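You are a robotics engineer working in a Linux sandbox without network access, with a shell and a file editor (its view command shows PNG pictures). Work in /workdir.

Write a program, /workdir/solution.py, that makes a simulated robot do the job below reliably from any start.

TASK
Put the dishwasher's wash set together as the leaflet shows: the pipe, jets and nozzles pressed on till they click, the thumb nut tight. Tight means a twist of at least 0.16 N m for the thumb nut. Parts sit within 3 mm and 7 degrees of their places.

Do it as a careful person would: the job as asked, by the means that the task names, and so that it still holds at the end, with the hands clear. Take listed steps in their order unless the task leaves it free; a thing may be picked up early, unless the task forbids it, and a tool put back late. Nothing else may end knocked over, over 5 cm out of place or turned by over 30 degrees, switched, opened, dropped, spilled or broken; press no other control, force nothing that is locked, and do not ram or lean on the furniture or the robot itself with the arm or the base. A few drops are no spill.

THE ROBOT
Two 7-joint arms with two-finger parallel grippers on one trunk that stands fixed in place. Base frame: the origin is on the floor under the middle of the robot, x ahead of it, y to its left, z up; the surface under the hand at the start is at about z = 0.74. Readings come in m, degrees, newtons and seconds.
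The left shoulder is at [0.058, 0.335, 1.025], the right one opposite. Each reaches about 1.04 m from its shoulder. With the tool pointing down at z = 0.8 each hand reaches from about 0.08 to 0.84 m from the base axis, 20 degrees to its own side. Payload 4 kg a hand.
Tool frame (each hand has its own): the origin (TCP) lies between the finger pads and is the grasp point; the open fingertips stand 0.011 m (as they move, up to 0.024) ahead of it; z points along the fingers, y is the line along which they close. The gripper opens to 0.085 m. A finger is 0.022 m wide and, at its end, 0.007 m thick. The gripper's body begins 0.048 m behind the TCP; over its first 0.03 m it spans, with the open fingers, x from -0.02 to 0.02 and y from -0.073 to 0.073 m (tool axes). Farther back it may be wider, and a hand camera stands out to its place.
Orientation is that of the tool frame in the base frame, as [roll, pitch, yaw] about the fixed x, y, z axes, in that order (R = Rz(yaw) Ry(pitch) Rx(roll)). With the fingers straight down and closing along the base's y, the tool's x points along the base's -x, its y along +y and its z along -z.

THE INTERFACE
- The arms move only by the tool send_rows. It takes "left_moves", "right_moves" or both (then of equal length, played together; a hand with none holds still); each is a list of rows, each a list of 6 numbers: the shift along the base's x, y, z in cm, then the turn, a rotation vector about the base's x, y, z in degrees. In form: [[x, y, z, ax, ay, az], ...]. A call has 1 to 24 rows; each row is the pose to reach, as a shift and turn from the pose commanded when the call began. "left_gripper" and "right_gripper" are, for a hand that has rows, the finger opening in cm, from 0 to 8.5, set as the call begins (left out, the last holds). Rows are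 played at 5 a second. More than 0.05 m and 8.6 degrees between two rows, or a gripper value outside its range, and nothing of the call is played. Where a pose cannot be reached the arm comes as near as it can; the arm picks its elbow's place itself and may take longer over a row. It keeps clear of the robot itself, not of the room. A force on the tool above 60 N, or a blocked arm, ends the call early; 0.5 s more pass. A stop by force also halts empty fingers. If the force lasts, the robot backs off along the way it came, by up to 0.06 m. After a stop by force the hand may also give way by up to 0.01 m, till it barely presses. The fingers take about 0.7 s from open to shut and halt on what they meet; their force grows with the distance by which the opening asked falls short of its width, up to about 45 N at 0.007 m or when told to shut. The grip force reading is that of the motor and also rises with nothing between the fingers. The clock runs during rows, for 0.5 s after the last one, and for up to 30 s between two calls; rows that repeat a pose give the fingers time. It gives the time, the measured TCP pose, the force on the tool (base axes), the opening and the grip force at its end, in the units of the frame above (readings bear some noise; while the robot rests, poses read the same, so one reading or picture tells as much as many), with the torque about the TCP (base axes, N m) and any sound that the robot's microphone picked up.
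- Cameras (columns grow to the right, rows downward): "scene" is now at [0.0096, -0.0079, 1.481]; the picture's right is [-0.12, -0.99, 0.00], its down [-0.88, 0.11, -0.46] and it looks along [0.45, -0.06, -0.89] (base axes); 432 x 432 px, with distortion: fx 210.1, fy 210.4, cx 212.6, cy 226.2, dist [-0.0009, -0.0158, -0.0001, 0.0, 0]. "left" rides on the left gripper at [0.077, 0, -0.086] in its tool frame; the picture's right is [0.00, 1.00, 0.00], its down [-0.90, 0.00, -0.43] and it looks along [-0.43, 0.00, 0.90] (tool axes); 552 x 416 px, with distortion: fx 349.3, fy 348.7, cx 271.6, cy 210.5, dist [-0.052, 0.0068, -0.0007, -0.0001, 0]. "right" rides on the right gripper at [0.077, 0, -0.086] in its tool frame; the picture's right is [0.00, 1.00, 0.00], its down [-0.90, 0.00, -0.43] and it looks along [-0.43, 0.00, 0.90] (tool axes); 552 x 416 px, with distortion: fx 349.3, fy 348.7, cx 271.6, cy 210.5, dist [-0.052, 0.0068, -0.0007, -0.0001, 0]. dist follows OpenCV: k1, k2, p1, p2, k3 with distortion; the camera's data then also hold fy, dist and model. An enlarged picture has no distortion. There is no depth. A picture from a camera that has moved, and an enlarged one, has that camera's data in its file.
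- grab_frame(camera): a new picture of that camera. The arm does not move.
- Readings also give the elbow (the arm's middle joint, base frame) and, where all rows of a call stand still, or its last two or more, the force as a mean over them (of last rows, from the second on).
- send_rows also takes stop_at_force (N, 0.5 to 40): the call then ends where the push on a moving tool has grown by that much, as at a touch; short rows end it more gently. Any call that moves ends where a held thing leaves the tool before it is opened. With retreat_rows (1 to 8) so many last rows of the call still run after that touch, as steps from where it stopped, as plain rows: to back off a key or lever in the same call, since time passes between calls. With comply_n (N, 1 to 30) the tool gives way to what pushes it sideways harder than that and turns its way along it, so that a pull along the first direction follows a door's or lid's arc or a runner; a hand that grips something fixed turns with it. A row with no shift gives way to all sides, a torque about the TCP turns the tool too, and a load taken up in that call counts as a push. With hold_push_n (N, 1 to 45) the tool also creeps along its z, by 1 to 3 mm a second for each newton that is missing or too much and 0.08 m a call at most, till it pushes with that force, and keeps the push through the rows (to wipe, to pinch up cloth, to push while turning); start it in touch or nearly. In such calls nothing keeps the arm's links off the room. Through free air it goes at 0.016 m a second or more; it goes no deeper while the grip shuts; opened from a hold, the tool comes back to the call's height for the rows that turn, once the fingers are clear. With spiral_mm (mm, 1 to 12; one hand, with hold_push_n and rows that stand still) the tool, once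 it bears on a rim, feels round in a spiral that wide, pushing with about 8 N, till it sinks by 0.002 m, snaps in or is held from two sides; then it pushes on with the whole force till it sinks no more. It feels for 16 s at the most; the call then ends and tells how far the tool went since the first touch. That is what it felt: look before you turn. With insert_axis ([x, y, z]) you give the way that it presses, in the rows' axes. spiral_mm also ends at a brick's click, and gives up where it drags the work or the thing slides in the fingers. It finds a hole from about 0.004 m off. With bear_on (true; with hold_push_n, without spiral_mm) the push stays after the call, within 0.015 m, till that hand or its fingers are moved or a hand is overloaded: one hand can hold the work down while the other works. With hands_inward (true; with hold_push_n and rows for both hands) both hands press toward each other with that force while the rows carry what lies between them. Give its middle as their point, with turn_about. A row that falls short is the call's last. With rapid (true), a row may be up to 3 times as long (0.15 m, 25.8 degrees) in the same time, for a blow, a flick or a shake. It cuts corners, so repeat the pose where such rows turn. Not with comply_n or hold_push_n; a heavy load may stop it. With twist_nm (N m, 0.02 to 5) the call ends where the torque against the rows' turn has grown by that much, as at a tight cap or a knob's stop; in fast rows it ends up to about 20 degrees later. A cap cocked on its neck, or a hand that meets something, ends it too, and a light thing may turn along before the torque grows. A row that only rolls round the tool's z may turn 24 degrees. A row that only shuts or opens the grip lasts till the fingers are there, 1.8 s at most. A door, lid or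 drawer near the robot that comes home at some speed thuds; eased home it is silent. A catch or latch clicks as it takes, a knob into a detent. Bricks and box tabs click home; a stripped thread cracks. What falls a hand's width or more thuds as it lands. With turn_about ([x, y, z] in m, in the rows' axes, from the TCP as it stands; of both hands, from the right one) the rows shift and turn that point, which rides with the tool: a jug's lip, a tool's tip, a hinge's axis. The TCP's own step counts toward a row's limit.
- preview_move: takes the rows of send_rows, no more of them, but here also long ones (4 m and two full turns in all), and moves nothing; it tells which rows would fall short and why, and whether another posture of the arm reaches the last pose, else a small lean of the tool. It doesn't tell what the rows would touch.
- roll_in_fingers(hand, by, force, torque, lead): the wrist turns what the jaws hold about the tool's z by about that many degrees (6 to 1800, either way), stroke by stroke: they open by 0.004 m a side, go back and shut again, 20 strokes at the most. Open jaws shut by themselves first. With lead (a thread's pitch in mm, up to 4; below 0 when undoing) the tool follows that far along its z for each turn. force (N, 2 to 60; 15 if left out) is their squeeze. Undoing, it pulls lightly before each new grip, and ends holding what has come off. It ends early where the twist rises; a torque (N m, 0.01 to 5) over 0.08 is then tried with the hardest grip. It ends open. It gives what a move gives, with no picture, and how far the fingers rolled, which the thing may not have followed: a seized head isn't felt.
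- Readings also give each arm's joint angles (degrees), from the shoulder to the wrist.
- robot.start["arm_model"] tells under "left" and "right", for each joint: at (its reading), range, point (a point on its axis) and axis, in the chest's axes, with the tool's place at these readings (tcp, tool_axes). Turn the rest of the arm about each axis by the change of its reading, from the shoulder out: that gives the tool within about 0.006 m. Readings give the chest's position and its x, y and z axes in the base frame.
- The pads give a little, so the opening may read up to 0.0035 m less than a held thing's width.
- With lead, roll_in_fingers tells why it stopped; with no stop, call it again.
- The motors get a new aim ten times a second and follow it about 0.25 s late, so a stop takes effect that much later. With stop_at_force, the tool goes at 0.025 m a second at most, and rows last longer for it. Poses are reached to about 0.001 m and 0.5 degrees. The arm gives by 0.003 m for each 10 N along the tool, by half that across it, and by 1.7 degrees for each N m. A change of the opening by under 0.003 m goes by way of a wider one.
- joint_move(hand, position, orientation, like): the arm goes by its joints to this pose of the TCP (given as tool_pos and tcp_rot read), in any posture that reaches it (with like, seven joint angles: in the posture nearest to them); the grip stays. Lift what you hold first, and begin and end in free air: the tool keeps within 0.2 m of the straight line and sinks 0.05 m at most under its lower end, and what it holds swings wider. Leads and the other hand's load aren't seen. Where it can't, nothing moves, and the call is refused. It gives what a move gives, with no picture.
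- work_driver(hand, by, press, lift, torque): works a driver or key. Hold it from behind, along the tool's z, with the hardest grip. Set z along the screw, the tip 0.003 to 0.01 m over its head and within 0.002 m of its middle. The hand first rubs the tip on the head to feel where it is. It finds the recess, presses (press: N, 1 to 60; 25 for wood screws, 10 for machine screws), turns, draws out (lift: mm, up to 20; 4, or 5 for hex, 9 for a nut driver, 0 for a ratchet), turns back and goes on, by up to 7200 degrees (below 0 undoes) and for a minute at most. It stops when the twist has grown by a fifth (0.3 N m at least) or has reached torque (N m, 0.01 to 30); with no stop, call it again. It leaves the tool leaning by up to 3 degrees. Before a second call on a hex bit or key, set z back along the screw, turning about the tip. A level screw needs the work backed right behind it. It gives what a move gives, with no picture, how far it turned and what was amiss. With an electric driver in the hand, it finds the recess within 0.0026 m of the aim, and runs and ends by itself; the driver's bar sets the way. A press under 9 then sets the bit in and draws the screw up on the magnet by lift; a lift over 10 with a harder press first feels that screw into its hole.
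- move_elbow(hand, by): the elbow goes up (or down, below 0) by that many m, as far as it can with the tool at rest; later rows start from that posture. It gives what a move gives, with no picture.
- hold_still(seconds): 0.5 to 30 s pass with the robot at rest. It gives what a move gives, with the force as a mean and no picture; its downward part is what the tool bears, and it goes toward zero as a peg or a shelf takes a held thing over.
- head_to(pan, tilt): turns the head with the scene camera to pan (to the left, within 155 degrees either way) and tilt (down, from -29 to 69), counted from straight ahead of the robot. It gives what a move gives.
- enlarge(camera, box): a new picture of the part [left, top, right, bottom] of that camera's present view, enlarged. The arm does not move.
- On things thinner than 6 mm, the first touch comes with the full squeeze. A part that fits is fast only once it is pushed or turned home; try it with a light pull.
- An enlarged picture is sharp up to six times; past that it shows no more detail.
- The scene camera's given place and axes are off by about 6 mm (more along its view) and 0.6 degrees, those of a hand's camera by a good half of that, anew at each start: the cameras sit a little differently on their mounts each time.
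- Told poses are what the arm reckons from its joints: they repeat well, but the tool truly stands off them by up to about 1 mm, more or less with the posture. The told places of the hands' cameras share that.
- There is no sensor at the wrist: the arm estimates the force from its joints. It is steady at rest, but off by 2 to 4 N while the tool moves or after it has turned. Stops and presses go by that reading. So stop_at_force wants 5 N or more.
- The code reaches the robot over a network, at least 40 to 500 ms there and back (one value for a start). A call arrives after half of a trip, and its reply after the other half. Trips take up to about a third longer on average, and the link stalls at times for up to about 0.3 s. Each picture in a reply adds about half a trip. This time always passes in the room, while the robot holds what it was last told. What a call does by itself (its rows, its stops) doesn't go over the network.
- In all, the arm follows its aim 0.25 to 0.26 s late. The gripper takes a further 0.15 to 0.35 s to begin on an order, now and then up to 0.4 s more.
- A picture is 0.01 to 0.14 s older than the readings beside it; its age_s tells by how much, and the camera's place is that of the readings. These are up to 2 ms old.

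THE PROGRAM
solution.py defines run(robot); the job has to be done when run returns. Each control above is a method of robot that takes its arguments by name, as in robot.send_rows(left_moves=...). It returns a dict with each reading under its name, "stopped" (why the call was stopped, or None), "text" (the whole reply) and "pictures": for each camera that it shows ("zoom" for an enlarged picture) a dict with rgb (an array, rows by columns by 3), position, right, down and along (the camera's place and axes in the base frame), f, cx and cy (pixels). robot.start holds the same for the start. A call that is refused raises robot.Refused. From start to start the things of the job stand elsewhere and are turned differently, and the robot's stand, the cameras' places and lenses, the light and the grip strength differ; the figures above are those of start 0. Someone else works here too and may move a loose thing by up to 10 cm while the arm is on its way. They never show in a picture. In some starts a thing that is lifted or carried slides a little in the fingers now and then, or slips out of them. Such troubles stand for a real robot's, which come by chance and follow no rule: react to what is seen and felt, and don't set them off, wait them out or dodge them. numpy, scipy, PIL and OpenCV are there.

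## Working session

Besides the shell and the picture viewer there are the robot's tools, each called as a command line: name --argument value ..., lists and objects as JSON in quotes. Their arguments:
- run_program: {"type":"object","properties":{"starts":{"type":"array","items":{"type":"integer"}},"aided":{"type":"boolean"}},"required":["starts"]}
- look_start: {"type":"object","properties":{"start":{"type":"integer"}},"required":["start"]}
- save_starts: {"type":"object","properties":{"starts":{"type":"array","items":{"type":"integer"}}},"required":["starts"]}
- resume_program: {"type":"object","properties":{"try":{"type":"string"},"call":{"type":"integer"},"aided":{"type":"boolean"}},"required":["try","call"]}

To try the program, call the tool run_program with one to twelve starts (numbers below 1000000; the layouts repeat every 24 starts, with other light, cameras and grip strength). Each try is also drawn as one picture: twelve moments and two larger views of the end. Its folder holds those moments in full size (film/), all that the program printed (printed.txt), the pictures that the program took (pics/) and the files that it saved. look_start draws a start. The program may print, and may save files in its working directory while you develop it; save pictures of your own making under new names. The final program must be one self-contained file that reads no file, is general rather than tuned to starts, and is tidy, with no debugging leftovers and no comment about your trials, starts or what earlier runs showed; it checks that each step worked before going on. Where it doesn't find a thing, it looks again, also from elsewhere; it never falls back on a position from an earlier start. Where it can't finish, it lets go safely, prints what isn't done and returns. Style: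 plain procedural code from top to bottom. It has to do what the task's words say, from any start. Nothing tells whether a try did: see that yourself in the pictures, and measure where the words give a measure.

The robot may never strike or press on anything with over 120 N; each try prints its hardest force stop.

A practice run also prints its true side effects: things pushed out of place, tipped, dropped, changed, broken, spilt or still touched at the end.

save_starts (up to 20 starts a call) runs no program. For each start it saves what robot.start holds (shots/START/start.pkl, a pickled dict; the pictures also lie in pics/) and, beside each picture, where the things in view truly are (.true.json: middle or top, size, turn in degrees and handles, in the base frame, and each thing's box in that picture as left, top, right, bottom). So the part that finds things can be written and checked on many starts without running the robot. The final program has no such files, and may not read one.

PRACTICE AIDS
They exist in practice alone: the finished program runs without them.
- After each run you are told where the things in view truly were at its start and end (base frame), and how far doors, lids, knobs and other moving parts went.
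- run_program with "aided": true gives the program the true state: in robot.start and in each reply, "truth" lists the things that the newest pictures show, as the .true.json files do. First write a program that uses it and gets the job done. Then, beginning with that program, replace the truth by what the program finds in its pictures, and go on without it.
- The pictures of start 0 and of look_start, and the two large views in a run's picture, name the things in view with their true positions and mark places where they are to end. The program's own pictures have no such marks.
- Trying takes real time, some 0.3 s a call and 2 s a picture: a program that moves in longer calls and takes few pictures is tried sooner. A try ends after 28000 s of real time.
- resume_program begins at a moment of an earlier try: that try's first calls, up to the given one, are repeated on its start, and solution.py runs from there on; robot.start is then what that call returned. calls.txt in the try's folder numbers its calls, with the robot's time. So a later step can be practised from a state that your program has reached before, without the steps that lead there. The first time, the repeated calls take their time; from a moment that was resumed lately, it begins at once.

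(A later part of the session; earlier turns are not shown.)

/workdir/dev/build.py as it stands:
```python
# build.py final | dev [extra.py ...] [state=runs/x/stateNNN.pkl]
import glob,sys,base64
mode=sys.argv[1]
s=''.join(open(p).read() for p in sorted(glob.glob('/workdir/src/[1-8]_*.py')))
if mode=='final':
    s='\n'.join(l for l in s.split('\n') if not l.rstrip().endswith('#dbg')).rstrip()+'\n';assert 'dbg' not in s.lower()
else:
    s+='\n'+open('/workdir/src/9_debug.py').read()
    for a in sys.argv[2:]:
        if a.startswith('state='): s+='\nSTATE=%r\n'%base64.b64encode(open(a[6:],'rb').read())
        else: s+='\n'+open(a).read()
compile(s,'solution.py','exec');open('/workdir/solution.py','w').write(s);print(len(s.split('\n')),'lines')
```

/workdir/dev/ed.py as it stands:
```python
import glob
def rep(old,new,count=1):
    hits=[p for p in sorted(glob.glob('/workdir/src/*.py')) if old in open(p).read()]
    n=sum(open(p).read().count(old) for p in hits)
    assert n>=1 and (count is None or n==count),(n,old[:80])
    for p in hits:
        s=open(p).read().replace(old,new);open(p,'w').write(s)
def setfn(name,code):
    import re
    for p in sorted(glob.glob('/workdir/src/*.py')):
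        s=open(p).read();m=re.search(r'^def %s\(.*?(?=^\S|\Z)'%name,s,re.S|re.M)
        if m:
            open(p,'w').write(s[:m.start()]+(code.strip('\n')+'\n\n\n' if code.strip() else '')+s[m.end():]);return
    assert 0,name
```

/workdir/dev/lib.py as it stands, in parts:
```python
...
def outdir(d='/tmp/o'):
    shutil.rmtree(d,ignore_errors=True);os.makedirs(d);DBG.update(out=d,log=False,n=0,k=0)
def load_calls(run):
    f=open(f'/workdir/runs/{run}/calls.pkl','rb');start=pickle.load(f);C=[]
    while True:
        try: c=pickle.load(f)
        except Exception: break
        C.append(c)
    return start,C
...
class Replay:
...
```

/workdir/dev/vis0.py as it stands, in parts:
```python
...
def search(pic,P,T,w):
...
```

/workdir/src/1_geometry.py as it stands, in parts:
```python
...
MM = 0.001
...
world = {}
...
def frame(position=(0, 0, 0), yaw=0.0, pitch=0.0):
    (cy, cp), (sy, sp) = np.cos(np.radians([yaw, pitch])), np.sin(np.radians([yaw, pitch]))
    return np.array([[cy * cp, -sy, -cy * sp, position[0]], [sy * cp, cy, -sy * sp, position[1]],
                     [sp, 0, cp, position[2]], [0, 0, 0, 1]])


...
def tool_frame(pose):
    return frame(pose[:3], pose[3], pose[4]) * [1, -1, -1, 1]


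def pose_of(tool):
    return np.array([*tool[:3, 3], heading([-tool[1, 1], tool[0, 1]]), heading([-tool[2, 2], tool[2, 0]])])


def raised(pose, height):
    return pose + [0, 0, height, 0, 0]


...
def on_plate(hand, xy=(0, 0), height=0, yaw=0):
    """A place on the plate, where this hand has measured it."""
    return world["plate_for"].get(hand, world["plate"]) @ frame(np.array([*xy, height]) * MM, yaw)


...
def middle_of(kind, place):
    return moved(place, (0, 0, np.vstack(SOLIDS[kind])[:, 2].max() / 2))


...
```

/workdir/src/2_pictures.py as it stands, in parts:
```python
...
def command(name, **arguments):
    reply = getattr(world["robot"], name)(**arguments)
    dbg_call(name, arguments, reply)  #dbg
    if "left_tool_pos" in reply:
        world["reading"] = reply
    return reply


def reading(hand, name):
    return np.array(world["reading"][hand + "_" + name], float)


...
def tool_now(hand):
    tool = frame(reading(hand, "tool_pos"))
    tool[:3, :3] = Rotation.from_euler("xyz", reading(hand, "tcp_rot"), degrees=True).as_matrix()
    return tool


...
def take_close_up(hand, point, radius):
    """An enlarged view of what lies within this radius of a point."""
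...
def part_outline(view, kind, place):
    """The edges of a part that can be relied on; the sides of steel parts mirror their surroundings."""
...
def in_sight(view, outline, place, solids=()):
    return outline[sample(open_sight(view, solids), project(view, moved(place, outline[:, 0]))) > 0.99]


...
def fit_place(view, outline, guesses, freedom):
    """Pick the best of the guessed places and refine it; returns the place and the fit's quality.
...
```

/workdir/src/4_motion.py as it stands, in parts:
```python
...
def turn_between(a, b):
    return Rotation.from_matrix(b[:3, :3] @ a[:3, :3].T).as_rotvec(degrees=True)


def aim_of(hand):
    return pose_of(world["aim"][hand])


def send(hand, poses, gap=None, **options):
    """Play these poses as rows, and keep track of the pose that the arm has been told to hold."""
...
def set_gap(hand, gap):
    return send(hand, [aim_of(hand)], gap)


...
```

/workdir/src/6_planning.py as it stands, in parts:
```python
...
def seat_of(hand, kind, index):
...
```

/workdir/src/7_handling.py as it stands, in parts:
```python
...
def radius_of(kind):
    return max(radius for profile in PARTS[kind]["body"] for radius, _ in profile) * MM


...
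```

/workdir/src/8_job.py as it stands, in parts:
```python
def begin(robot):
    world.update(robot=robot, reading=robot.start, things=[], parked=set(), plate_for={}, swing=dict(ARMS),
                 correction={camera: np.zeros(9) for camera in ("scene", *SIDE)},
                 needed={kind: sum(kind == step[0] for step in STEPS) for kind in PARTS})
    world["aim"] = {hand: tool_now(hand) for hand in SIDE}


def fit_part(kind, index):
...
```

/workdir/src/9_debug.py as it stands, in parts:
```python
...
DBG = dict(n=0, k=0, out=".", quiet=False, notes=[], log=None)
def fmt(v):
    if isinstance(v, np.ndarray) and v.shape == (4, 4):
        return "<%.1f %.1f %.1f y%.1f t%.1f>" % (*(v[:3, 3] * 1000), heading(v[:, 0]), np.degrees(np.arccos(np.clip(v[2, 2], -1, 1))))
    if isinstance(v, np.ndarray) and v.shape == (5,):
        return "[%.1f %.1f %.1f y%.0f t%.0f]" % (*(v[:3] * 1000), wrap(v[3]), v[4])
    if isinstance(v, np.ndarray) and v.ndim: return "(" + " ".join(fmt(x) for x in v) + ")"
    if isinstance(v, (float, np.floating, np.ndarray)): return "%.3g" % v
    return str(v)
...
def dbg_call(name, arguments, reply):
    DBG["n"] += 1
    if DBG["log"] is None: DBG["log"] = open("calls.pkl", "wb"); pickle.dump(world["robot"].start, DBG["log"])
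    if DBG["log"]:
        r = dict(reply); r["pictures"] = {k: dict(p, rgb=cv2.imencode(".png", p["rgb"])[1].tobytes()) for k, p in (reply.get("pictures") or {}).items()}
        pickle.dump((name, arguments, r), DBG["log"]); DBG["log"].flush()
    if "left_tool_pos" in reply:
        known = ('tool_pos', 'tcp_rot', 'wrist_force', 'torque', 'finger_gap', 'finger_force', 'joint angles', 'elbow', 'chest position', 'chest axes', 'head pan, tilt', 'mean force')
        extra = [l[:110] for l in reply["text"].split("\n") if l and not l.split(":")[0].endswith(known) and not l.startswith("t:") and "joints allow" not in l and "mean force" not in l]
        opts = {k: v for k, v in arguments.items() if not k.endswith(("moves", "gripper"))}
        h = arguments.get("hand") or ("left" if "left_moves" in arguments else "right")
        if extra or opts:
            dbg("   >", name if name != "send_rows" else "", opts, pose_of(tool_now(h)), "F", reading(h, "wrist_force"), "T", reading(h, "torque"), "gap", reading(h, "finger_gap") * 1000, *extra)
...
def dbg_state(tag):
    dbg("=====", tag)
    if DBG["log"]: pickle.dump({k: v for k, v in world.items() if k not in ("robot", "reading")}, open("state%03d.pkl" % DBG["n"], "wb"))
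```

View /tmp/a.png

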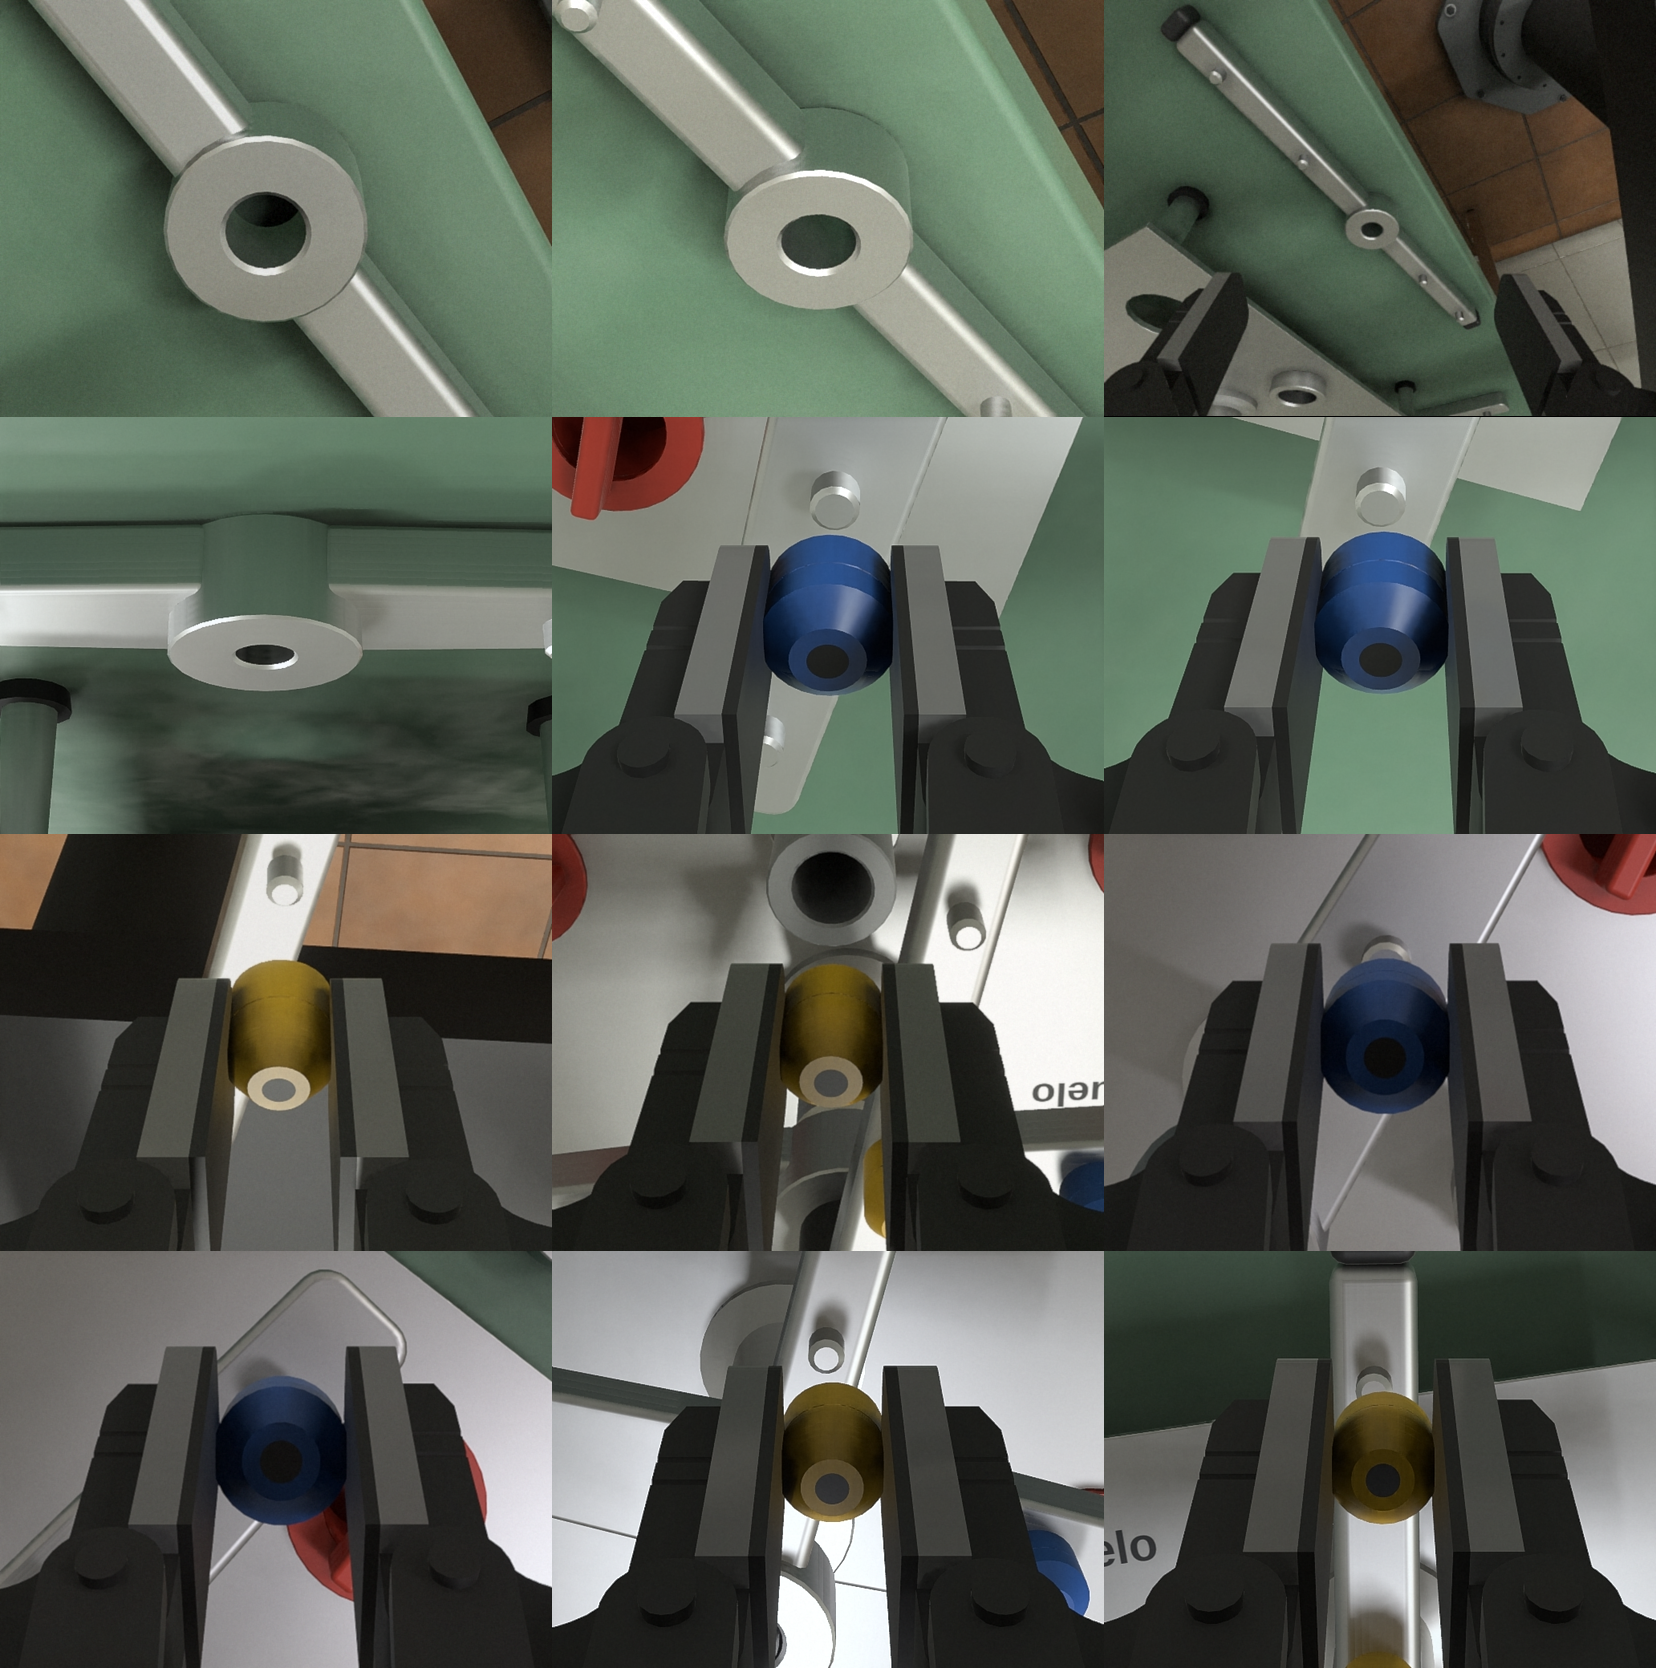

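```bash
cd /workdir && cat > /tmp/t.py <<'E'
exec(open('/workdir/dev/lib.py').read())
start,C=load_calls('011_start6')
for i in (97,98,99,100):
    n,a,r=C[i-1];print(i,n,{k:(len(v) if isinstance(v,list) else v) for k,v in a.items()},r['t'],r['left_tool_pos'],r['left_finger_gap'],r['left_finger_force'],r['stopped'])
print(C[99][2]['text'][-400:]); print(C[99][2].keys())
for i in (64,219,220,263,264): print(i,C[i-1][2]['stopped'],C[i-1][2]['right_wrist_force'],C[i-1][2]['right_tool_pos'])
E
python /tmp/t.py; sed -n '/^93 190 plan/,/^117/p' runs/011_start6/log.txt | cut -c1-200;  sed -n '/^57 119 plan/,/^69/p' runs/011_start6/log.txt | cut -c1-200
```

```text
97 send_rows {'stop_at_force': 12, 'left_moves': 5, 'left_gripper': 5.4} 200.6 [0.7147, 0.124, 0.7799] 0.0548 0.1 None
98 send_rows {'left_moves': 1, 'left_gripper': 0.0} 202.6 [0.7147, 0.1243, 0.7801] 0.042 32.5 None
99 send_rows {'left_moves': 3} 204.2 [0.7143, 0.1244, 0.8494] 0.042 32.6 None
100 send_rows {'left_moves': 18} 207.5 [0.6981, 0.0179, 1.0137] 0.0 27.0 stopped in row 11 (left hand): the held thing left the tool; the commanded pose is now the measured one
5.6, 99.1, -2.6, 71.5, -71.5]
right_elbow: [0.128, -0.3589, 1.4389]
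left joints allow a turn about the tool's z of: [190.0, -220.0]
chest position: [0.0001, -0.0, 1.0248]
chest axes: [[1.0, -0.0001, 0.0001], [0.0001, 1.0, 0.0001], [-0.0001, -0.0001, 1.0]]
head pan, tilt: [-7.3, 54.1]
heard: thud
stopped in row 11 (left hand): the held thing left the tool; the commanded pose is now the measured one
dict_keys(['stopped', 'text', 't', 'left_tool_pos', 'left_tcp_rot', 'left_wrist_force', 'left_torque', 'left_finger_gap', 'left_finger_force', 'left_joint angles', 'left_elbow', 'right_tool_pos', 'right_tcp_rot', 'right_wrist_force', 'right_torque', 'right_finger_gap', 'right_finger_force', 'right_joint angles', 'right_elbow', "left joints allow a turn about the tool's z of", 'chest position', 'chest axes', 'head pan, tilt', 'heard', 'stopped in row 11 (left hand)', 'pictures'])
64 None [-0.7, -1.1, -0.8] [0.6682, -0.43, 0.8679]
219 stopped in row 3 (right hand): the force on the tool changed by as much as was asked; the commanded pose now lies on the row's line, as far along as the tool got [0.2, -0.6, 3.3] [0.5505, -0.1049, 0.961]
220 stopped in row 2 (right hand): it sank and bears again, or is held from two sides; the commanded pose is now the measured one [-0.7, -1.1, 4.1] [0.5494, -0.1011, 0.9539]
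263 None [-1.1, -0.8, 10.2] [0.7168, -0.1213, 0.9538]
264 stopped in row 2 (right hand): it sank and bears again, or is held from two sides; the commanded pose is now the measured one [-0.5, -0.2, 3.6] [0.7167, -0.1211, 0.9534]
93 190 plan left  3.89 0.042 [711.8 120.7 779.8 y-10 t28] [608.3 -104.3 908.3 y-90 t28] 0
93 190 route left 10 cost 10.3 room 30 strain 0.00715 to [711.8 120.7 849.8 y-10 t28]
95 195 seen left wash arm 0.72 (723 120); rinse arm 0.14 (660 144); jet 0.97 (825 217); jet 0.83 (741 210)
96 195 measured wash arm <717.9 123.6 740.0 y170.5 t0.0> 0.724
97 195    >  {'stop_at_force': 12} [711.5 121.0 850.1 y-10 t28] F (1 -2 0.3) T (0.11 0 0.06) gap 82.8
98 203 gripped (0.35 0.1 0.261) 42 (-1 2.7 0.3)
99 204 route left 15 cost 15.9 room 23.5 strain 0.237 to [608.8 -103.4 1013.3 y-90 t28]
100 204    >  {} [714.3 124.4 849.4 y-10 t28] F (1 1.9 -2.3) T (-0.25 0.23 -0.03) gap 42 heard: thud stopped in row 11 (left hand): the held thing left the tool; the commanded pose is now the measured
100 208 DROPPED
101 208    > hold_still {'seconds': 2} [375.5 -524.5 1029.7 y-106 t0] F (0.8 0.9 1.4) T (0.01 0.16 0.01) gap 85.2
101 210 route left 11 cost 11.3 room 30 strain 0.107 to [424.3 387.0 1030.0 y-25 t0]
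109 214 seen scene wash arm 0.98 (717 118); rinse arm 0.99 (544 -322); nozzle 0.92 (425 -38); jet 0.90 (829 288); jet 0.89 (824 215); jet 0.89 (740 209); jet 0.89 (796 343); nozzle 0.86 (586 -379); nu
109 214 plan left  4.22 0.042 [715.8 117.6 772.9 y4 t10] [608.0 -106.7 901.3 y-78 t10] 0.004
109 214 route left 11 cost 11.3 room 30 strain 0.0901 to [715.8 117.6 842.9 y4 t10]
111 224 seen left wash arm 0.65 (693 122); rinse arm 0.27 (629 106); jet 0.98 (740 210); jet 0.60 (825 216)
112 224 measured wash arm <719.2 120.8 740.0 y171.2 t0.0> 0.891
113 224    >  {'stop_at_force': 12} [715.9 117.2 842.7 y4 t10] F (0.7 1.9 -0.3) T (-0.24 0.33 -0.06) gap 82.4
114 231 gripped (-0.191 0.288 0.345) 40.8 (-1.1 -1.3 -0.5)
115 233 route left 16 cost 16.3 room 23.7 strain 0.992 to [608.5 -105.4 1006.4 y-77 t10]
117 238 held wash arm (-0.829 -0.0928 -0.466) (-2.49e-18 -0.304 -2.94e-17) 0.333
57 119 plan right  0.557 0.034 [668.7 -430.7 797.8 y-105 t0] [530.3 -108.0 848.3 y-45 t0] 0
57 119 route right 6 cost 6.33 room 30 strain 0.0525 to [668.7 -430.7 867.8 y-105 t0]
59 123 seen right wash arm 0.24 (669 -324); rinse arm 0.44 (549 -323); nozzle 0.97 (745 -329); nozzle 0.96 (587 -378); pipe 0.93 (668 -429); spacer 0.67 (675 -404); ring 0.57 (668 -426)
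60 123 measured pipe <668.0 -430.1 740.5 y0.0 t0.0> 0.959
61 123    >  {'stop_at_force': 12} [668.7 -431.4 867.7 y-105 t0] F (0.1 0.9 0) T (-0.05 0 -0.07) gap 74.4
62 130 gripped (0.524 -0.0641 0.418) 0 (-0.4 0.2 0.3)
64 133 plan right  0.542 0.034 [668.0 -430.1 797.8 y-90 t0] [530.3 -108.0 848.3 y-45 t0] 0
64 133 route right 2 cost 2.33 room 30 strain 0 to [668.0 -430.1 867.8 y-90 t0]
66 136 seen right wash arm 0.21 (616 -435); rinse arm 0.34 (597 -323); pipe 0.87 (624 -444); spacer 0.70 (613 -429)
66 136 plan right  0.522 0.034 [623.6 -444.4 797.8 y-90 t0] [530.3 -108.0 848.3 y-45 t0] 0
66 136 route right 2 cost 2.33 room 30 strain 0 to [623.6 -444.4 867.8 y-90 t0]
68 139 seen right wash arm 0.27 (549 -335); rinse arm 0.51 (545 -327); nozzle 0.95 (587 -378); pipe 0.91 (624 -444); spacer 0.68 (624 -420); nozzle 0.47 (432 -372)
69 139 measured pipe <623.7 -445.4 740.5 y0.0 t0.0> 0.958
```

```bash
cd /workdir && cat > dev/ov.py <<'E'
# ov.py cols crop scale pattern run... : montage of overlays for log lines matching a pattern
import sys,re,glob,cv2,numpy as np
cols,crop,sc,pat=int(sys.argv[1]),float(sys.argv[2]),float(sys.argv[3]),sys.argv[4]
ims=[]
for run in sys.argv[5:]:
    d=run if run.startswith('/') else '/workdir/runs/'+run
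    for l in open(d+'/log.txt'):
        if re.search(pat,l):
            fs=sorted(glob.glob('%s/d%03d_*'%(d,int(l.split()[0]))))
            if not fs: continue
            im=cv2.imread(fs[-1]);h,w=im.shape[:2]
            if crop: r=int(h*crop/2);im=im[h//2-r:h//2+r,w//2-r:w//2+r]
            im=cv2.resize(im,None,fx=sc,fy=sc,interpolation=cv2.INTER_AREA)
            cv2.putText(im,run[-7:]+' '+l.split()[0]+' '+l.split()[-1],(2,12),0,.42,(0,255,255),1);ims.append(im)
h=max(i.shape[0] for i in ims);w=max(i.shape[1] for i in ims);M=np.zeros((h*((len(ims)+cols-1)//cols),w*cols,3),np.uint8)
for k,i in enumerate(ims): M[k//cols*h:k//cols*h+i.shape[0],k%cols*w:k%cols*w+i.shape[1]]=i
cv2.imwrite('/tmp/a.png',M);print(M.shape)
E
python dev/ov.py 5 0.75 1 ' (measured|held|seated) (nut|spacer|rinse arm|wash arm)' 011_start6 011_start5
```

```text
(1560, 1560, 3)
```

View /tmp/a.png

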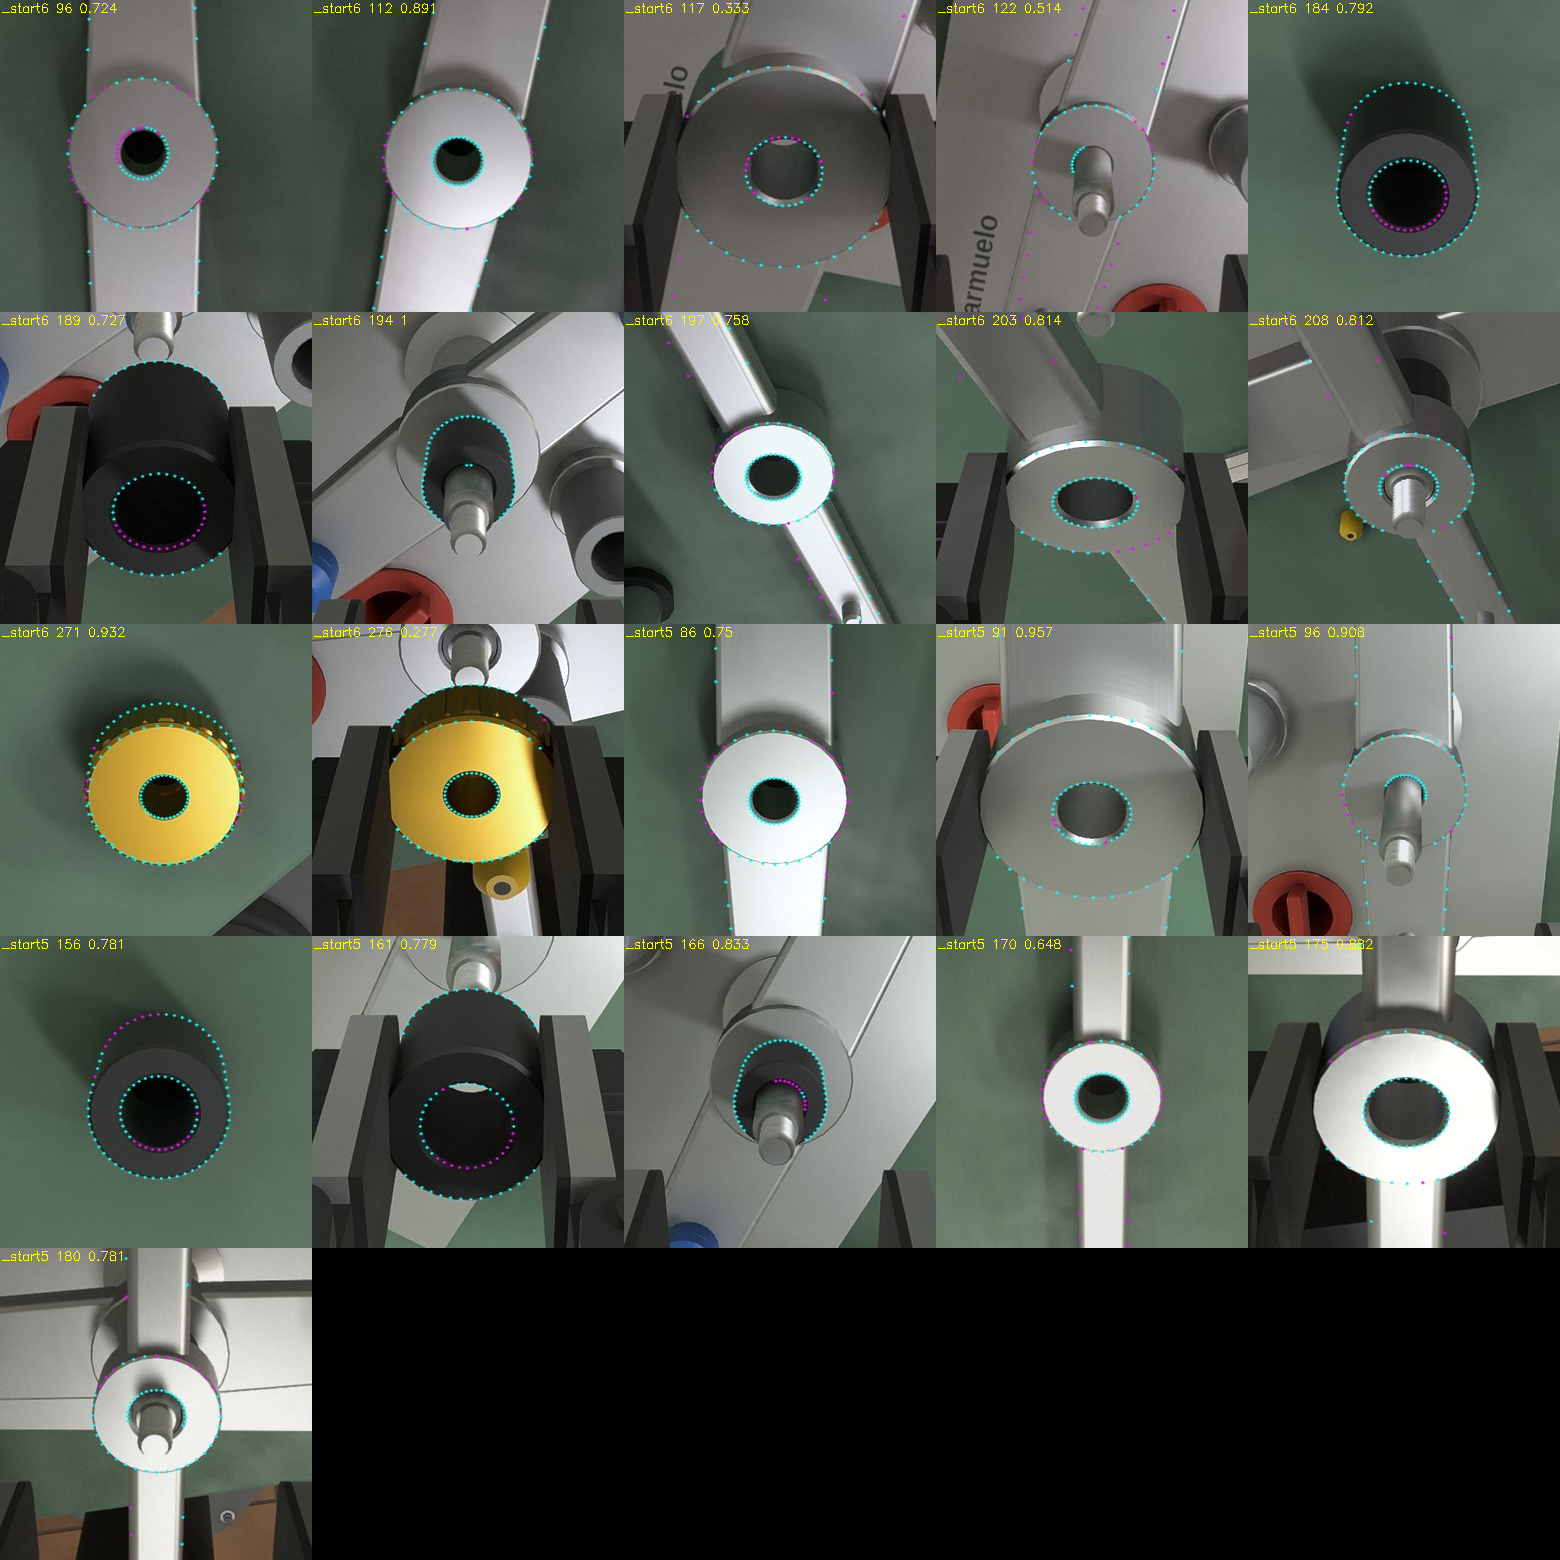

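```bash
cd /workdir && grep -h SLID runs/011*/log.txt; cat > /tmp/t.py <<'E'
exec(open('/workdir/dev/lib.py').read())
def measure_held(hand, load):
    tool, kind = tool_now(hand), load["kind"]
    place = tool @ load["hold"]
    view = take_close_up(hand, middle_of(kind, place), radius_of(kind) + 0.02)
    outline = in_sight(view, part_outline(view, kind, place), place)
    guesses = [place @ frame((x * MM, 0, z * MM)) for x in range(-3, 4) for z in range(-25, 4)]
    seen, quality = fit_place(view, outline, guesses, [0.003, 0.0005, 0.003, 1, 3, 0])
    for _ in range(2):
        outline = in_sight(view, part_outline(view, kind, seen), seen)
        seen, quality = fit_place(view, outline, [seen], [0.003, 0.0005, 0.003, 1, 3, 0])
    change = np.linalg.inv(place) @ seen
    print(DBG['n'],kind, change[:3, 3] * 1000, turn_between(frame(), change), quality)
    return True
for run in sys.argv[1:]:
    outdir();world.clear()
    start,C=load_calls(run)
    R=Replay(start,C);R.i=30
    world.update(pickle.load(open(f'/workdir/runs/{run}/state030.pkl','rb')),robot=R,reading=[c[2] for c in C[:30] if 'left_tool_pos' in c[2]][-1])
    try: fit_part('basket',0)
    except EndOfLog as e: print(e)
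E
python /tmp/t.py 011_start2 011_start3
```

```text
117 238 SLID wash arm (-0.353 0.647 -4.25) (-3.5e-18 0.0539 2.43e-17) 0.71
276 555 SLID nut (0.274 -0.406 -3.36) (-1.7e-17 -0.798 -7.73e-16) 0.99
9 basket [-0.9651 -1.2885 -5.168 ] [-0.8     0.3419  0.0041] 0.8676470588235294
15 basket [-1.2751 -0.548  -4.8268] [-0.0036  0.7469  0.0027] 0.8805970149253731
9 basket [-0.747   0.497   0.5666] [ 0.1824  0.7277 -0.0011] 0.9344262295081968
15 basket [-0.7446  0.6167 -3.6559] [ 0.3041  0.8361 -0.0013] 0.8955223880597015
21 basket [-0.7118  0.4752 -3.5889] [ 0.1455  0.8334 -0.0009] 0.8955223880597015
```

```bash
cd /workdir && cat > /tmp/e.py <<'E'
import sys;sys.path.insert(0,'/workdir/dev')
from ed import *
rep('''    dbg_call(name, arguments, reply)  #dbg
    if "left_tool_pos" in reply:
        world["reading"] = reply
''','''    if "left_tool_pos" in reply:
        world["reading"] = reply
    dbg_call(name, arguments, reply)  #dbg
''')
rep('''return "%.3g" % v''','''return "%.3g" % round(float(v), 4)''')
open('/workdir/src/9_debug.py','a').write('''def resume(robot):
    import base64
    begin(robot)
    world.update(pickle.loads(base64.b64decode(STATE)))
''')
E
python /tmp/e.py; cat > dev/x_nut1.py <<'E'
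def run(robot):
    resume(robot); hand="right"
    def show(tag):
        print(tag, "%.1f"%world["reading"]["t"], fmt(pose_of(tool_now(hand))), "yaw %.2f"%pose_of(tool_now(hand))[3], "F", reading(hand,"wrist_force"), "T", reading(hand,"torque"), "gap %.1f"%(1000*reading(hand,"finger_gap")), reading(hand,"finger_force"), (world["reading"].get("stopped") or "")[:70], world["reading"].get("heard",""))
    def height():
        seat=seat_of(hand,"nut",0)
        view=take_close_up(hand,middle_of("nut",seat),0.03)
        outline=in_sight(view,part_outline(view,"nut",seat),seat)
        p,q=fit_place(view,outline,[seat@frame((0,0,z*MM)) for z in np.arange(-14,8,.5)],[.0003,.0003,.002,0,0,0])
        print("   nut z %.2f q %.2f"%((p[2,3]-on_plate(hand)[2,3])*1000,q))
    show("start"); height()
    p=aim_of(hand)
    send(hand,[raised(p,-0.002)],stop_at_force=8); show("pressed"); height()
    p=aim_of(hand); y0=p[3]
    def stroke(a,b,dz,step,**o):
        n=int(np.ceil(abs(b-a)/step)); q=aim_of(hand); q[3]=a
        return send(hand,[q+np.array([0,0,dz,b-a,0])*(i+1)/n for i in range(n)],**o)
    def roll(deg,dz,step,**o):
        n=int(np.ceil(abs(deg)/step))
        r=command("send_rows",**{hand+"_moves":[[0,0,100*dz*(i+1)/n,0,0,deg*(i+1)/n] for i in range(n)]},**o)
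        world["aim"][hand]=tool_now(hand) if r["stopped"] else tool_frame(aim_of(hand)+[0,0,dz,deg,0])
        return r
    roll(-90,-0.0003,8,twist_nm=0.5); show("first")
    for k in range(7):
        set_gap(hand,0.038); show(" open"); height()
        roll(180,0,23); set_gap(hand,0); show(" shut")
        try: r=roll(-180,-0.0006,23,twist_nm=0.15)
        except robot.Refused as e:
            print("refused",e); r=roll(-180,0,23,twist_nm=0.15)
        show("stroke")
        if r["stopped"]: break
    dbg_state("end")
E
ls runs/011_start6/state*; python dev/build.py dev dev/x_nut1.py state=runs/011_start6/state278.pkl
```

```text
runs/011_start6/state028.pkl
runs/011_start6/state043.pkl
runs/011_start6/state057.pkl
runs/011_start6/state079.pkl
runs/011_start6/state093.pkl
runs/011_start6/state123.pkl
runs/011_start6/state137.pkl
runs/011_start6/state151.pkl
runs/011_start6/state165.pkl
runs/011_start6/state179.pkl
runs/011_start6/state194.pkl
runs/011_start6/state209.pkl
runs/011_start6/state224.pkl
runs/011_start6/state239.pkl
runs/011_start6/state253.pkl
runs/011_start6/state268.pkl
runs/011_start6/state278.pkl
1478 lines
```

resume_program --try "011_start6" --call 278

```text
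start 6: the program crashed; ended at 558 s after 0 calls; force stops 0; side effects: lv nut is still touched; picture: runs/012_start6/film.png
truly, at the start (base frame, m): sump plate middle [0.588, -0.107, 0.844], turned -90.0 degrees; filter basket middle [0.667, 0.3, 0.768], turned 56.0 degrees; filter basket middle [0.727, -0.551, 0.768], turned -113.0 degrees; bearing ring middle [0.619, 0.402, 0.745], turned 50.0 degrees; wash arm middle [0.716, 0.124, 0.752], turned -10.0 degrees; spacer middle [0.466, 0.205, 0.752], turned -172.0 degrees; rinse arm middle [0.548, -0.32, 0.75], turned -178.0 degrees; overflow pipe middle [0.669, -0.429, 0.771], turned 40.0 degrees; wash jet middle [0.83, 0.291, 0.748], turned -172.0 degrees; wash jet middle [0.824, 0.218, 0.748], turned -137.0 degrees; wash jet middle [0.74, 0.211, 0.748], turned -127.0 degrees; rinse nozzle middle [0.757, -0.215, 0.748], turned -146.0 degrees; rinse nozzle middle [0.424, -0.037, 0.748], turned -109.0 degrees; rinse nozzle middle [0.587, -0.377, 0.748], turned -116.0 degrees; rinse nozzle middle [0.744, -0.328, 0.748], turned 46.0 degrees; thumb nut middle [0.427, -0.377, 0.748], turned -114.0 degrees
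truly, at the end (base frame, m): sump plate middle [0.588, -0.107, 0.844], turned -90.0 degrees; filter basket middle [0.547, 0.003, 0.782], turned -90.0 degrees; filter basket middle [0.549, -0.217, 0.782], turned -90.0 degrees; bearing ring middle [0.608, -0.107, 0.863], turned 71.0 degrees; wash arm middle [0.608, -0.107, 0.88], turned -96.0 degrees; spacer middle [0.608, -0.107, 0.904], turned 155.0 degrees; rinse arm middle [0.608, -0.107, 0.926], turned -7.0 degrees; overflow pipe middle [0.53, -0.108, 0.821], turned 85.0 degrees; wash jet middle [0.622, 0.017, 0.893], turned 105.0 degrees; wash jet middle [0.594, -0.231, 0.893], turned -97.0 degrees; wash jet middle [0.601, -0.171, 0.893], turned 174.0 degrees; wash jet middle [0.616, -0.042, 0.893], turned -149.0 degrees; rinse nozzle middle [0.666, -0.114, 0.939], turned -139.0 degrees; rinse nozzle middle [0.551, -0.1, 0.938], turned -142.0 degrees; rinse nozzle middle [0.497, -0.093, 0.939], turned -77.0 degrees; rinse nozzle middle [0.719, -0.121, 0.939], turned 68.0 degrees
start 558.2 [608.6 -107.4 975.0 y-15 t-1] yaw -15.00 F [-1.5 -0.1 -1.6] T [ 0.01 -0.37  0.17] gap 26.8 32.6  
Traceback (most recent call last):
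  File "solution.py", line 1454, in run
    show("start"); height()
                   ~~~~~~^^
  File "solution.py", line 1450, in height
    view=take_close_up(hand,middle_of("nut",seat),0.03)
  File "solution.py", line 298, in take_close_up
    view = hand_view(hand, tool_now(hand))
  File "solution.py", line 268, in hand_view
    lens = world["robot"].start["pictures"][hand]
           ~~~~~~~~~~~~~~~~~~~~~~~~~~~~~~~~^^^^^^
KeyError: 'right'
```

```bash
cd /workdir && cat > /tmp/e.py <<'E'
import sys;sys.path.insert(0,'/workdir/dev')
from ed import *
rep('''    begin(robot)
    world.update(pickle.loads(base64.b64decode(STATE)))
''','''    import zlib
    state, pictures = pickle.loads(zlib.decompress(base64.b64decode(STATE)))
    robot.start["pictures"] = pictures
    begin(robot)
    world.update(state)
''')
s=open('/workdir/dev/build.py').read()
s=s.replace("""s+='\\nSTATE=%r\\n'%base64.b64encode(open(a[6:],'rb').read())""","""
            import pickle,zlib,os
            pics=pickle.load(open(os.path.dirname(a[6:])+'/calls.pkl','rb'))['pictures']
            s+='\\nSTATE=%r\\n'%base64.b64encode(zlib.compress(pickle.dumps((pickle.load(open(a[6:],'rb')),{k:dict(p,rgb=p['rgb']*0) for k,p in pics.items()}))))""")
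open('/workdir/dev/build.py','w').write(s)
E
python /tmp/e.py; python dev/build.py dev dev/x_nut1.py state=runs/011_start6/state278.pkl
```

```text
1481 lines
```

resume_program --try "011_start6" --call 278

```text
start 6: the program ran to its end; ended at 585 s after 14 calls; force stops 0; side effects: lv nut is still touched; picture: runs/013_start6/film.png
truly, at the start (base frame, m): sump plate middle [0.588, -0.107, 0.844], turned -90.0 degrees; filter basket middle [0.667, 0.3, 0.768], turned 56.0 degrees; filter basket middle [0.727, -0.551, 0.768], turned -113.0 degrees; bearing ring middle [0.619, 0.402, 0.745], turned 50.0 degrees; wash arm middle [0.716, 0.124, 0.752], turned -10.0 degrees; spacer middle [0.466, 0.205, 0.752], turned -172.0 degrees; rinse arm middle [0.548, -0.32, 0.75], turned -178.0 degrees; overflow pipe middle [0.669, -0.429, 0.771], turned 40.0 degrees; wash jet middle [0.83, 0.291, 0.748], turned -172.0 degrees; wash jet middle [0.824, 0.218, 0.748], turned -137.0 degrees; wash jet middle [0.74, 0.211, 0.748], turned -127.0 degrees; rinse nozzle middle [0.757, -0.215, 0.748], turned -146.0 degrees; rinse nozzle middle [0.424, -0.037, 0.748], turned -109.0 degrees; rinse nozzle middle [0.587, -0.377, 0.748], turned -116.0 degrees; rinse nozzle middle [0.744, -0.328, 0.748], turned 46.0 degrees; thumb nut middle [0.427, -0.377, 0.748], turned -114.0 degrees
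truly, at the end (base frame, m): sump plate middle [0.588, -0.107, 0.844], turned -90.0 degrees; filter basket middle [0.547, 0.003, 0.782], turned -90.0 degrees; filter basket middle [0.549, -0.217, 0.782], turned -90.0 degrees; wash arm middle [0.608, -0.107, 0.88], turned -96.0 degrees; spacer middle [0.608, -0.107, 0.904], turned 155.0 degrees; rinse arm middle [0.608, -0.107, 0.926], turned -7.0 degrees; overflow pipe middle [0.53, -0.108, 0.821], turned 85.0 degrees; wash jet middle [0.622, 0.017, 0.893], turned 105.0 degrees; wash jet middle [0.594, -0.231, 0.893], turned -97.0 degrees; wash jet middle [0.601, -0.171, 0.893], turned 174.0 degrees; wash jet middle [0.616, -0.042, 0.893], turned -149.0 degrees; rinse nozzle middle [0.666, -0.114, 0.939], turned -139.0 degrees; rinse nozzle middle [0.551, -0.1, 0.938], turned -142.0 degrees; rinse nozzle middle [0.719, -0.121, 0.939], turned 68.0 degrees; thumb nut middle [0.608, -0.107, 0.95], turned -22.0 degrees; leaflet middle [1.009, 0.025, 0.873], turned -87.0 degrees
start 558.2 [608.6 -107.4 975.0 y-15 t-1] yaw -15.00 F [-1.5 -0.1 -1.6] T [ 0.01 -0.37  0.17] gap 26.8 32.6  
   nut z 152.89 q 0.99
pressed 559.9 [608.5 -107.4 975.0 y-15 t-1] yaw -15.00 F [ 2.4 -0.1  2.3] T [-0.06 -0.07 -0.03] gap 26.8 33.1  
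   nut z 152.88 q 0.99
first 563.8 [608.5 -107.5 974.7 y-105 t-1] yaw -105.00 F [ 5.7 -0.3  3.8] T [-0.01  0.3  -0.01] gap 26.8 32.9  
 open 565.7 [608.5 -107.5 974.6 y-105 t-1] yaw -104.90 F [2.6 0.3 0.6] T [ 0.02  0.4  -0.09] gap 38.0 0.0  
   nut z 152.98 q 0.95
 shut 571.7 [608.4 -107.1 973.4 y75 t-1] yaw 75.01 F [ 4.5  0.1 -1.1] T [ 0.06  0.23 -0.07] gap 26.8 33.2  
stroke 575.8 [608.4 -107.8 972.8 y-105 t-1] yaw -105.20 F [ 5.9 -1.   1.7] T [ 0.14  0.33 -0.04] gap 26.8 32.9  
 open 577.2 [607.6 -107.2 972.5 y-105 t-1] yaw -104.90 F [2.5 0.3 1.3] T [-0.03  0.37  0.08] gap 38.0 0.1  
   nut z 152.36 q 0.94
 shut 582.7 [608.5 -106.9 972.5 y75 t-1] yaw 74.80 F [ 2.1 -1.2  2.5] T [ 0.06  0.23 -0.1 ] gap 26.8 32.5  
stroke 584.4 [608.8 -107.1 972.4 y45 t-1] yaw 45.10 F [-1.1  1.2 -0.9] T [-0.13 -0.37  0.17] gap 26.8 32.9 stopped in row 2 (right hand): the torque grew by the amount asked; th
```

```bash
cd /workdir && python - <<'E'
s=open('dev/x_nut1.py').read()
head=s[:s.index('    show("start")')]
head=head.replace('''        print("   nut z''','''        world["z"]=(p[2,3]-on_plate(hand)[2,3])*1000
        print("   nut z''')
roll=s[s.index('    def roll'):s.index('    roll(-90')]
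open('dev/x_nuthead.py','w').write(head+roll)
open('dev/x_nut2.py','w').write(head+roll+'''
    roll(-90,-0.0005,8)
    for k in range(20):
        set_gap(hand,0.038); height()
        roll(180,0,23); set_gap(hand,0)
        if world["z"]<146.6: break
        r=roll(-180,-0.000625,23,twist_nm=0.6)
        if r["stopped"]: show("stroke"); break
    dbg_state("near"); print("state",DBG["n"])
    for k in range(6):
        for j in range(4):
            r=roll(-45,-0.000156,5); show("step")
        set_gap(hand,0.038); show(" open"); height()
        roll(180,0,23); set_gap(hand,0)
''')
E
python dev/build.py dev dev/x_nut2.py state=runs/011_start6/state278.pkl
```

```text
1479 lines
```

resume_program --try "011_start6" --call 278

```text
start 6: the program ran to its end; ended at 791 s after 108 calls; force stops 0; side effects: lv nut is still touched; picture: runs/014_start6/film.png
truly, at the start (base frame, m): sump plate middle [0.588, -0.107, 0.844], turned -90.0 degrees; filter basket middle [0.667, 0.3, 0.768], turned 56.0 degrees; filter basket middle [0.727, -0.551, 0.768], turned -113.0 degrees; bearing ring middle [0.619, 0.402, 0.745], turned 50.0 degrees; wash arm middle [0.716, 0.124, 0.752], turned -10.0 degrees; spacer middle [0.466, 0.205, 0.752], turned -172.0 degrees; rinse arm middle [0.548, -0.32, 0.75], turned -178.0 degrees; overflow pipe middle [0.669, -0.429, 0.771], turned 40.0 degrees; wash jet middle [0.83, 0.291, 0.748], turned -172.0 degrees; wash jet middle [0.824, 0.218, 0.748], turned -137.0 degrees; wash jet middle [0.74, 0.211, 0.748], turned -127.0 degrees; rinse nozzle middle [0.757, -0.215, 0.748], turned -146.0 degrees; rinse nozzle middle [0.424, -0.037, 0.748], turned -109.0 degrees; rinse nozzle middle [0.587, -0.377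, 0.748], turned -116.0 degrees; rinse nozzle middle [0.744, -0.328, 0.748], turned 46.0 degrees; thumb nut middle [0.427, -0.377, 0.748], turned -114.0 degrees
truly, at the end (base frame, m): sump plate middle [0.588, -0.107, 0.844], turned -90.0 degrees; filter basket middle [0.547, 0.003, 0.782], turned -90.0 degrees; filter basket middle [0.549, -0.217, 0.782], turned -90.0 degrees; wash arm middle [0.608, -0.107, 0.88], turned -96.0 degrees; spacer middle [0.608, -0.107, 0.904], turned 155.0 degrees; rinse arm middle [0.608, -0.107, 0.926], turned -7.0 degrees; overflow pipe middle [0.53, -0.108, 0.821], turned 85.0 degrees; wash jet middle [0.622, 0.017, 0.893], turned 105.0 degrees; wash jet middle [0.594, -0.231, 0.893], turned -97.0 degrees; wash jet middle [0.601, -0.171, 0.893], turned 174.0 degrees; wash jet middle [0.616, -0.042, 0.893], turned -149.0 degrees; rinse nozzle middle [0.666, -0.114, 0.939], turned -139.0 degrees; rinse nozzle middle [0.551, -0.1, 0.938], turned -142.0 degrees; rinse nozzle middle [0.497, -0.093, 0.939], turned -77.0 degrees; rinse nozzle middle [0.719, -0.121, 0.939], turned 68.0 degrees; thumb nut middle [0.608, -0.107, 0.943], turned -83.0 degrees
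.6  
step 710.1 [608.3 -107.6 966.9 y-105 t-1] yaw -104.80 F [ 1.6 -1.7 -0.3] T [0.07 0.02 0.3 ] gap 26.8 33.2  
 open 711.9 [607.9 -107.1 966.9 y-105 t-1] yaw -104.80 F [ 1.8  0.4 -0.7] T [-0.03  0.34  0.1 ] gap 38.0 0.0  
   nut z 146.17 q 0.95
step 720.5 [608.2 -107.8 966.3 y30 t-1] yaw 30.20 F [ 1.8 -1.3 -1.2] T [0.23 0.12 0.13] gap 26.8 32.5  
step 723.1 [608.0 -107.4 966.0 y-15 t-1] yaw -14.80 F [-0.8 -0.3 -0.7] T [ 0.06 -0.16  0.3 ] gap 26.8 33.0  
step 725.8 [608.4 -107.2 966.0 y-60 t-1] yaw -59.80 F [-0.1 -0.5 -1.4] T [ 0.05 -0.16  0.19] gap 26.8 32.5  
step 728.5 [608.5 -107.9 965.3 y-105 t-1] yaw -104.80 F [ 1.5 -1.6  0.2] T [0.17 0.09 0.19] gap 26.8 33.2  
 open 730.0 [608.1 -106.9 965.2 y-105 t-1] yaw -104.90 F [ 0.1  0.4 -0.7] T [ 0.1  -0.02  0.01] gap 38.0 0.0  
   nut z 146.05 q 0.95
step 738.8 [608.4 -107.7 965.4 y30 t-1] yaw 30.30 F [ 0.6 -0.3 -0.7] T [-0.06 -0.05  0.2 ] gap 26.8 32.4  
step 741.4 [607.7 -107.2 965.1 y-15 t-1] yaw -14.80 F [-0.6 -0.2 -0.3] T [ 0.09 -0.13  0.14] gap 26.8 33.3  
step 744.1 [608.2 -107.0 964.8 y-60 t-1] yaw -59.61 F [ 2.3  0.2 -0.6] T [0.06 0.13 0.22] gap 26.8 33.4  
step 746.8 [608.5 -107.2 964.8 y-105 t-1] yaw -104.70 F [2.9 0.1 0.2] T [0.21 0.12 0.25] gap 26.8 32.5  
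 open 748.4 [607.8 -107.3 964.6 y-105 t-1] yaw -105.00 F [ 1.  -0.2 -1.5] T [0.16 0.16 0.04] gap 38.0 0.1  
   nut z 146.02 q 0.94
step 757.2 [608.5 -107.6 965.0 y30 t-1] yaw 30.20 F [ 2.9 -0.9  0.5] T [ 0.03 -0.07  0.21] gap 26.8 32.7  
step 759.9 [607.7 -107.1 964.7 y-15 t-1] yaw -14.60 F [ 0.6  0.2 -1.1] T [ 0.03 -0.02  0.17] gap 26.8 32.8  
step 762.7 [608.3 -107.3 964.4 y-60 t-1] yaw -59.70 F [ 3.6  1.1 -1.1] T [-0.19  0.21  0.2 ] gap 26.8 32.8  
step 765.3 [608.3 -107.8 964.1 y-105 t-1] yaw -104.80 F [ 4.6  1.7 -1.4] T [-0.12  0.17  0.36] gap 26.8 32.7  
 open 766.8 [607.3 -107.8 964.2 y-105 t-1] yaw -104.80 F [ 0.8  1.3 -0.5] T [-0.18  0.16  0.06] gap 38.0 0.0  
   nut z 145.98 q 0.92
step 775.6 [607.9 -107.7 964.4 y30 t-1] yaw 30.40 F [ 1.1  0.1 -0.5] T [-0.02  0.07  0.34] gap 26.8 32.9  
step 778.3 [607.9 -107.5 964.0 y-15 t-1] yaw -14.60 F [ 1.9 -0.5 -0.7] T [0.17 0.06 0.05] gap 26.8 32.9  
step 780.9 [607.9 -106.5 963.6 y-60 t-1] yaw -59.70 F [2.  2.1 0. ] T [0.02 0.   0.32] gap 26.8 32.5  
step 783.6 [608.3 -108.1 963.8 y-105 t-1] yaw -104.80 F [ 2.8  0.  -1. ] T [ 0.07 -0.14  0.25] gap 26.8 31.9  
 open 785.2 [608.3 -107.3 963.6 y-105 t-1] yaw -104.80 F [ 0.6  0.5 -1. ] T [-0.01  0.02  0.1 ] gap 38.0 0.1  
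   nut z 145.85 q 0.93
```

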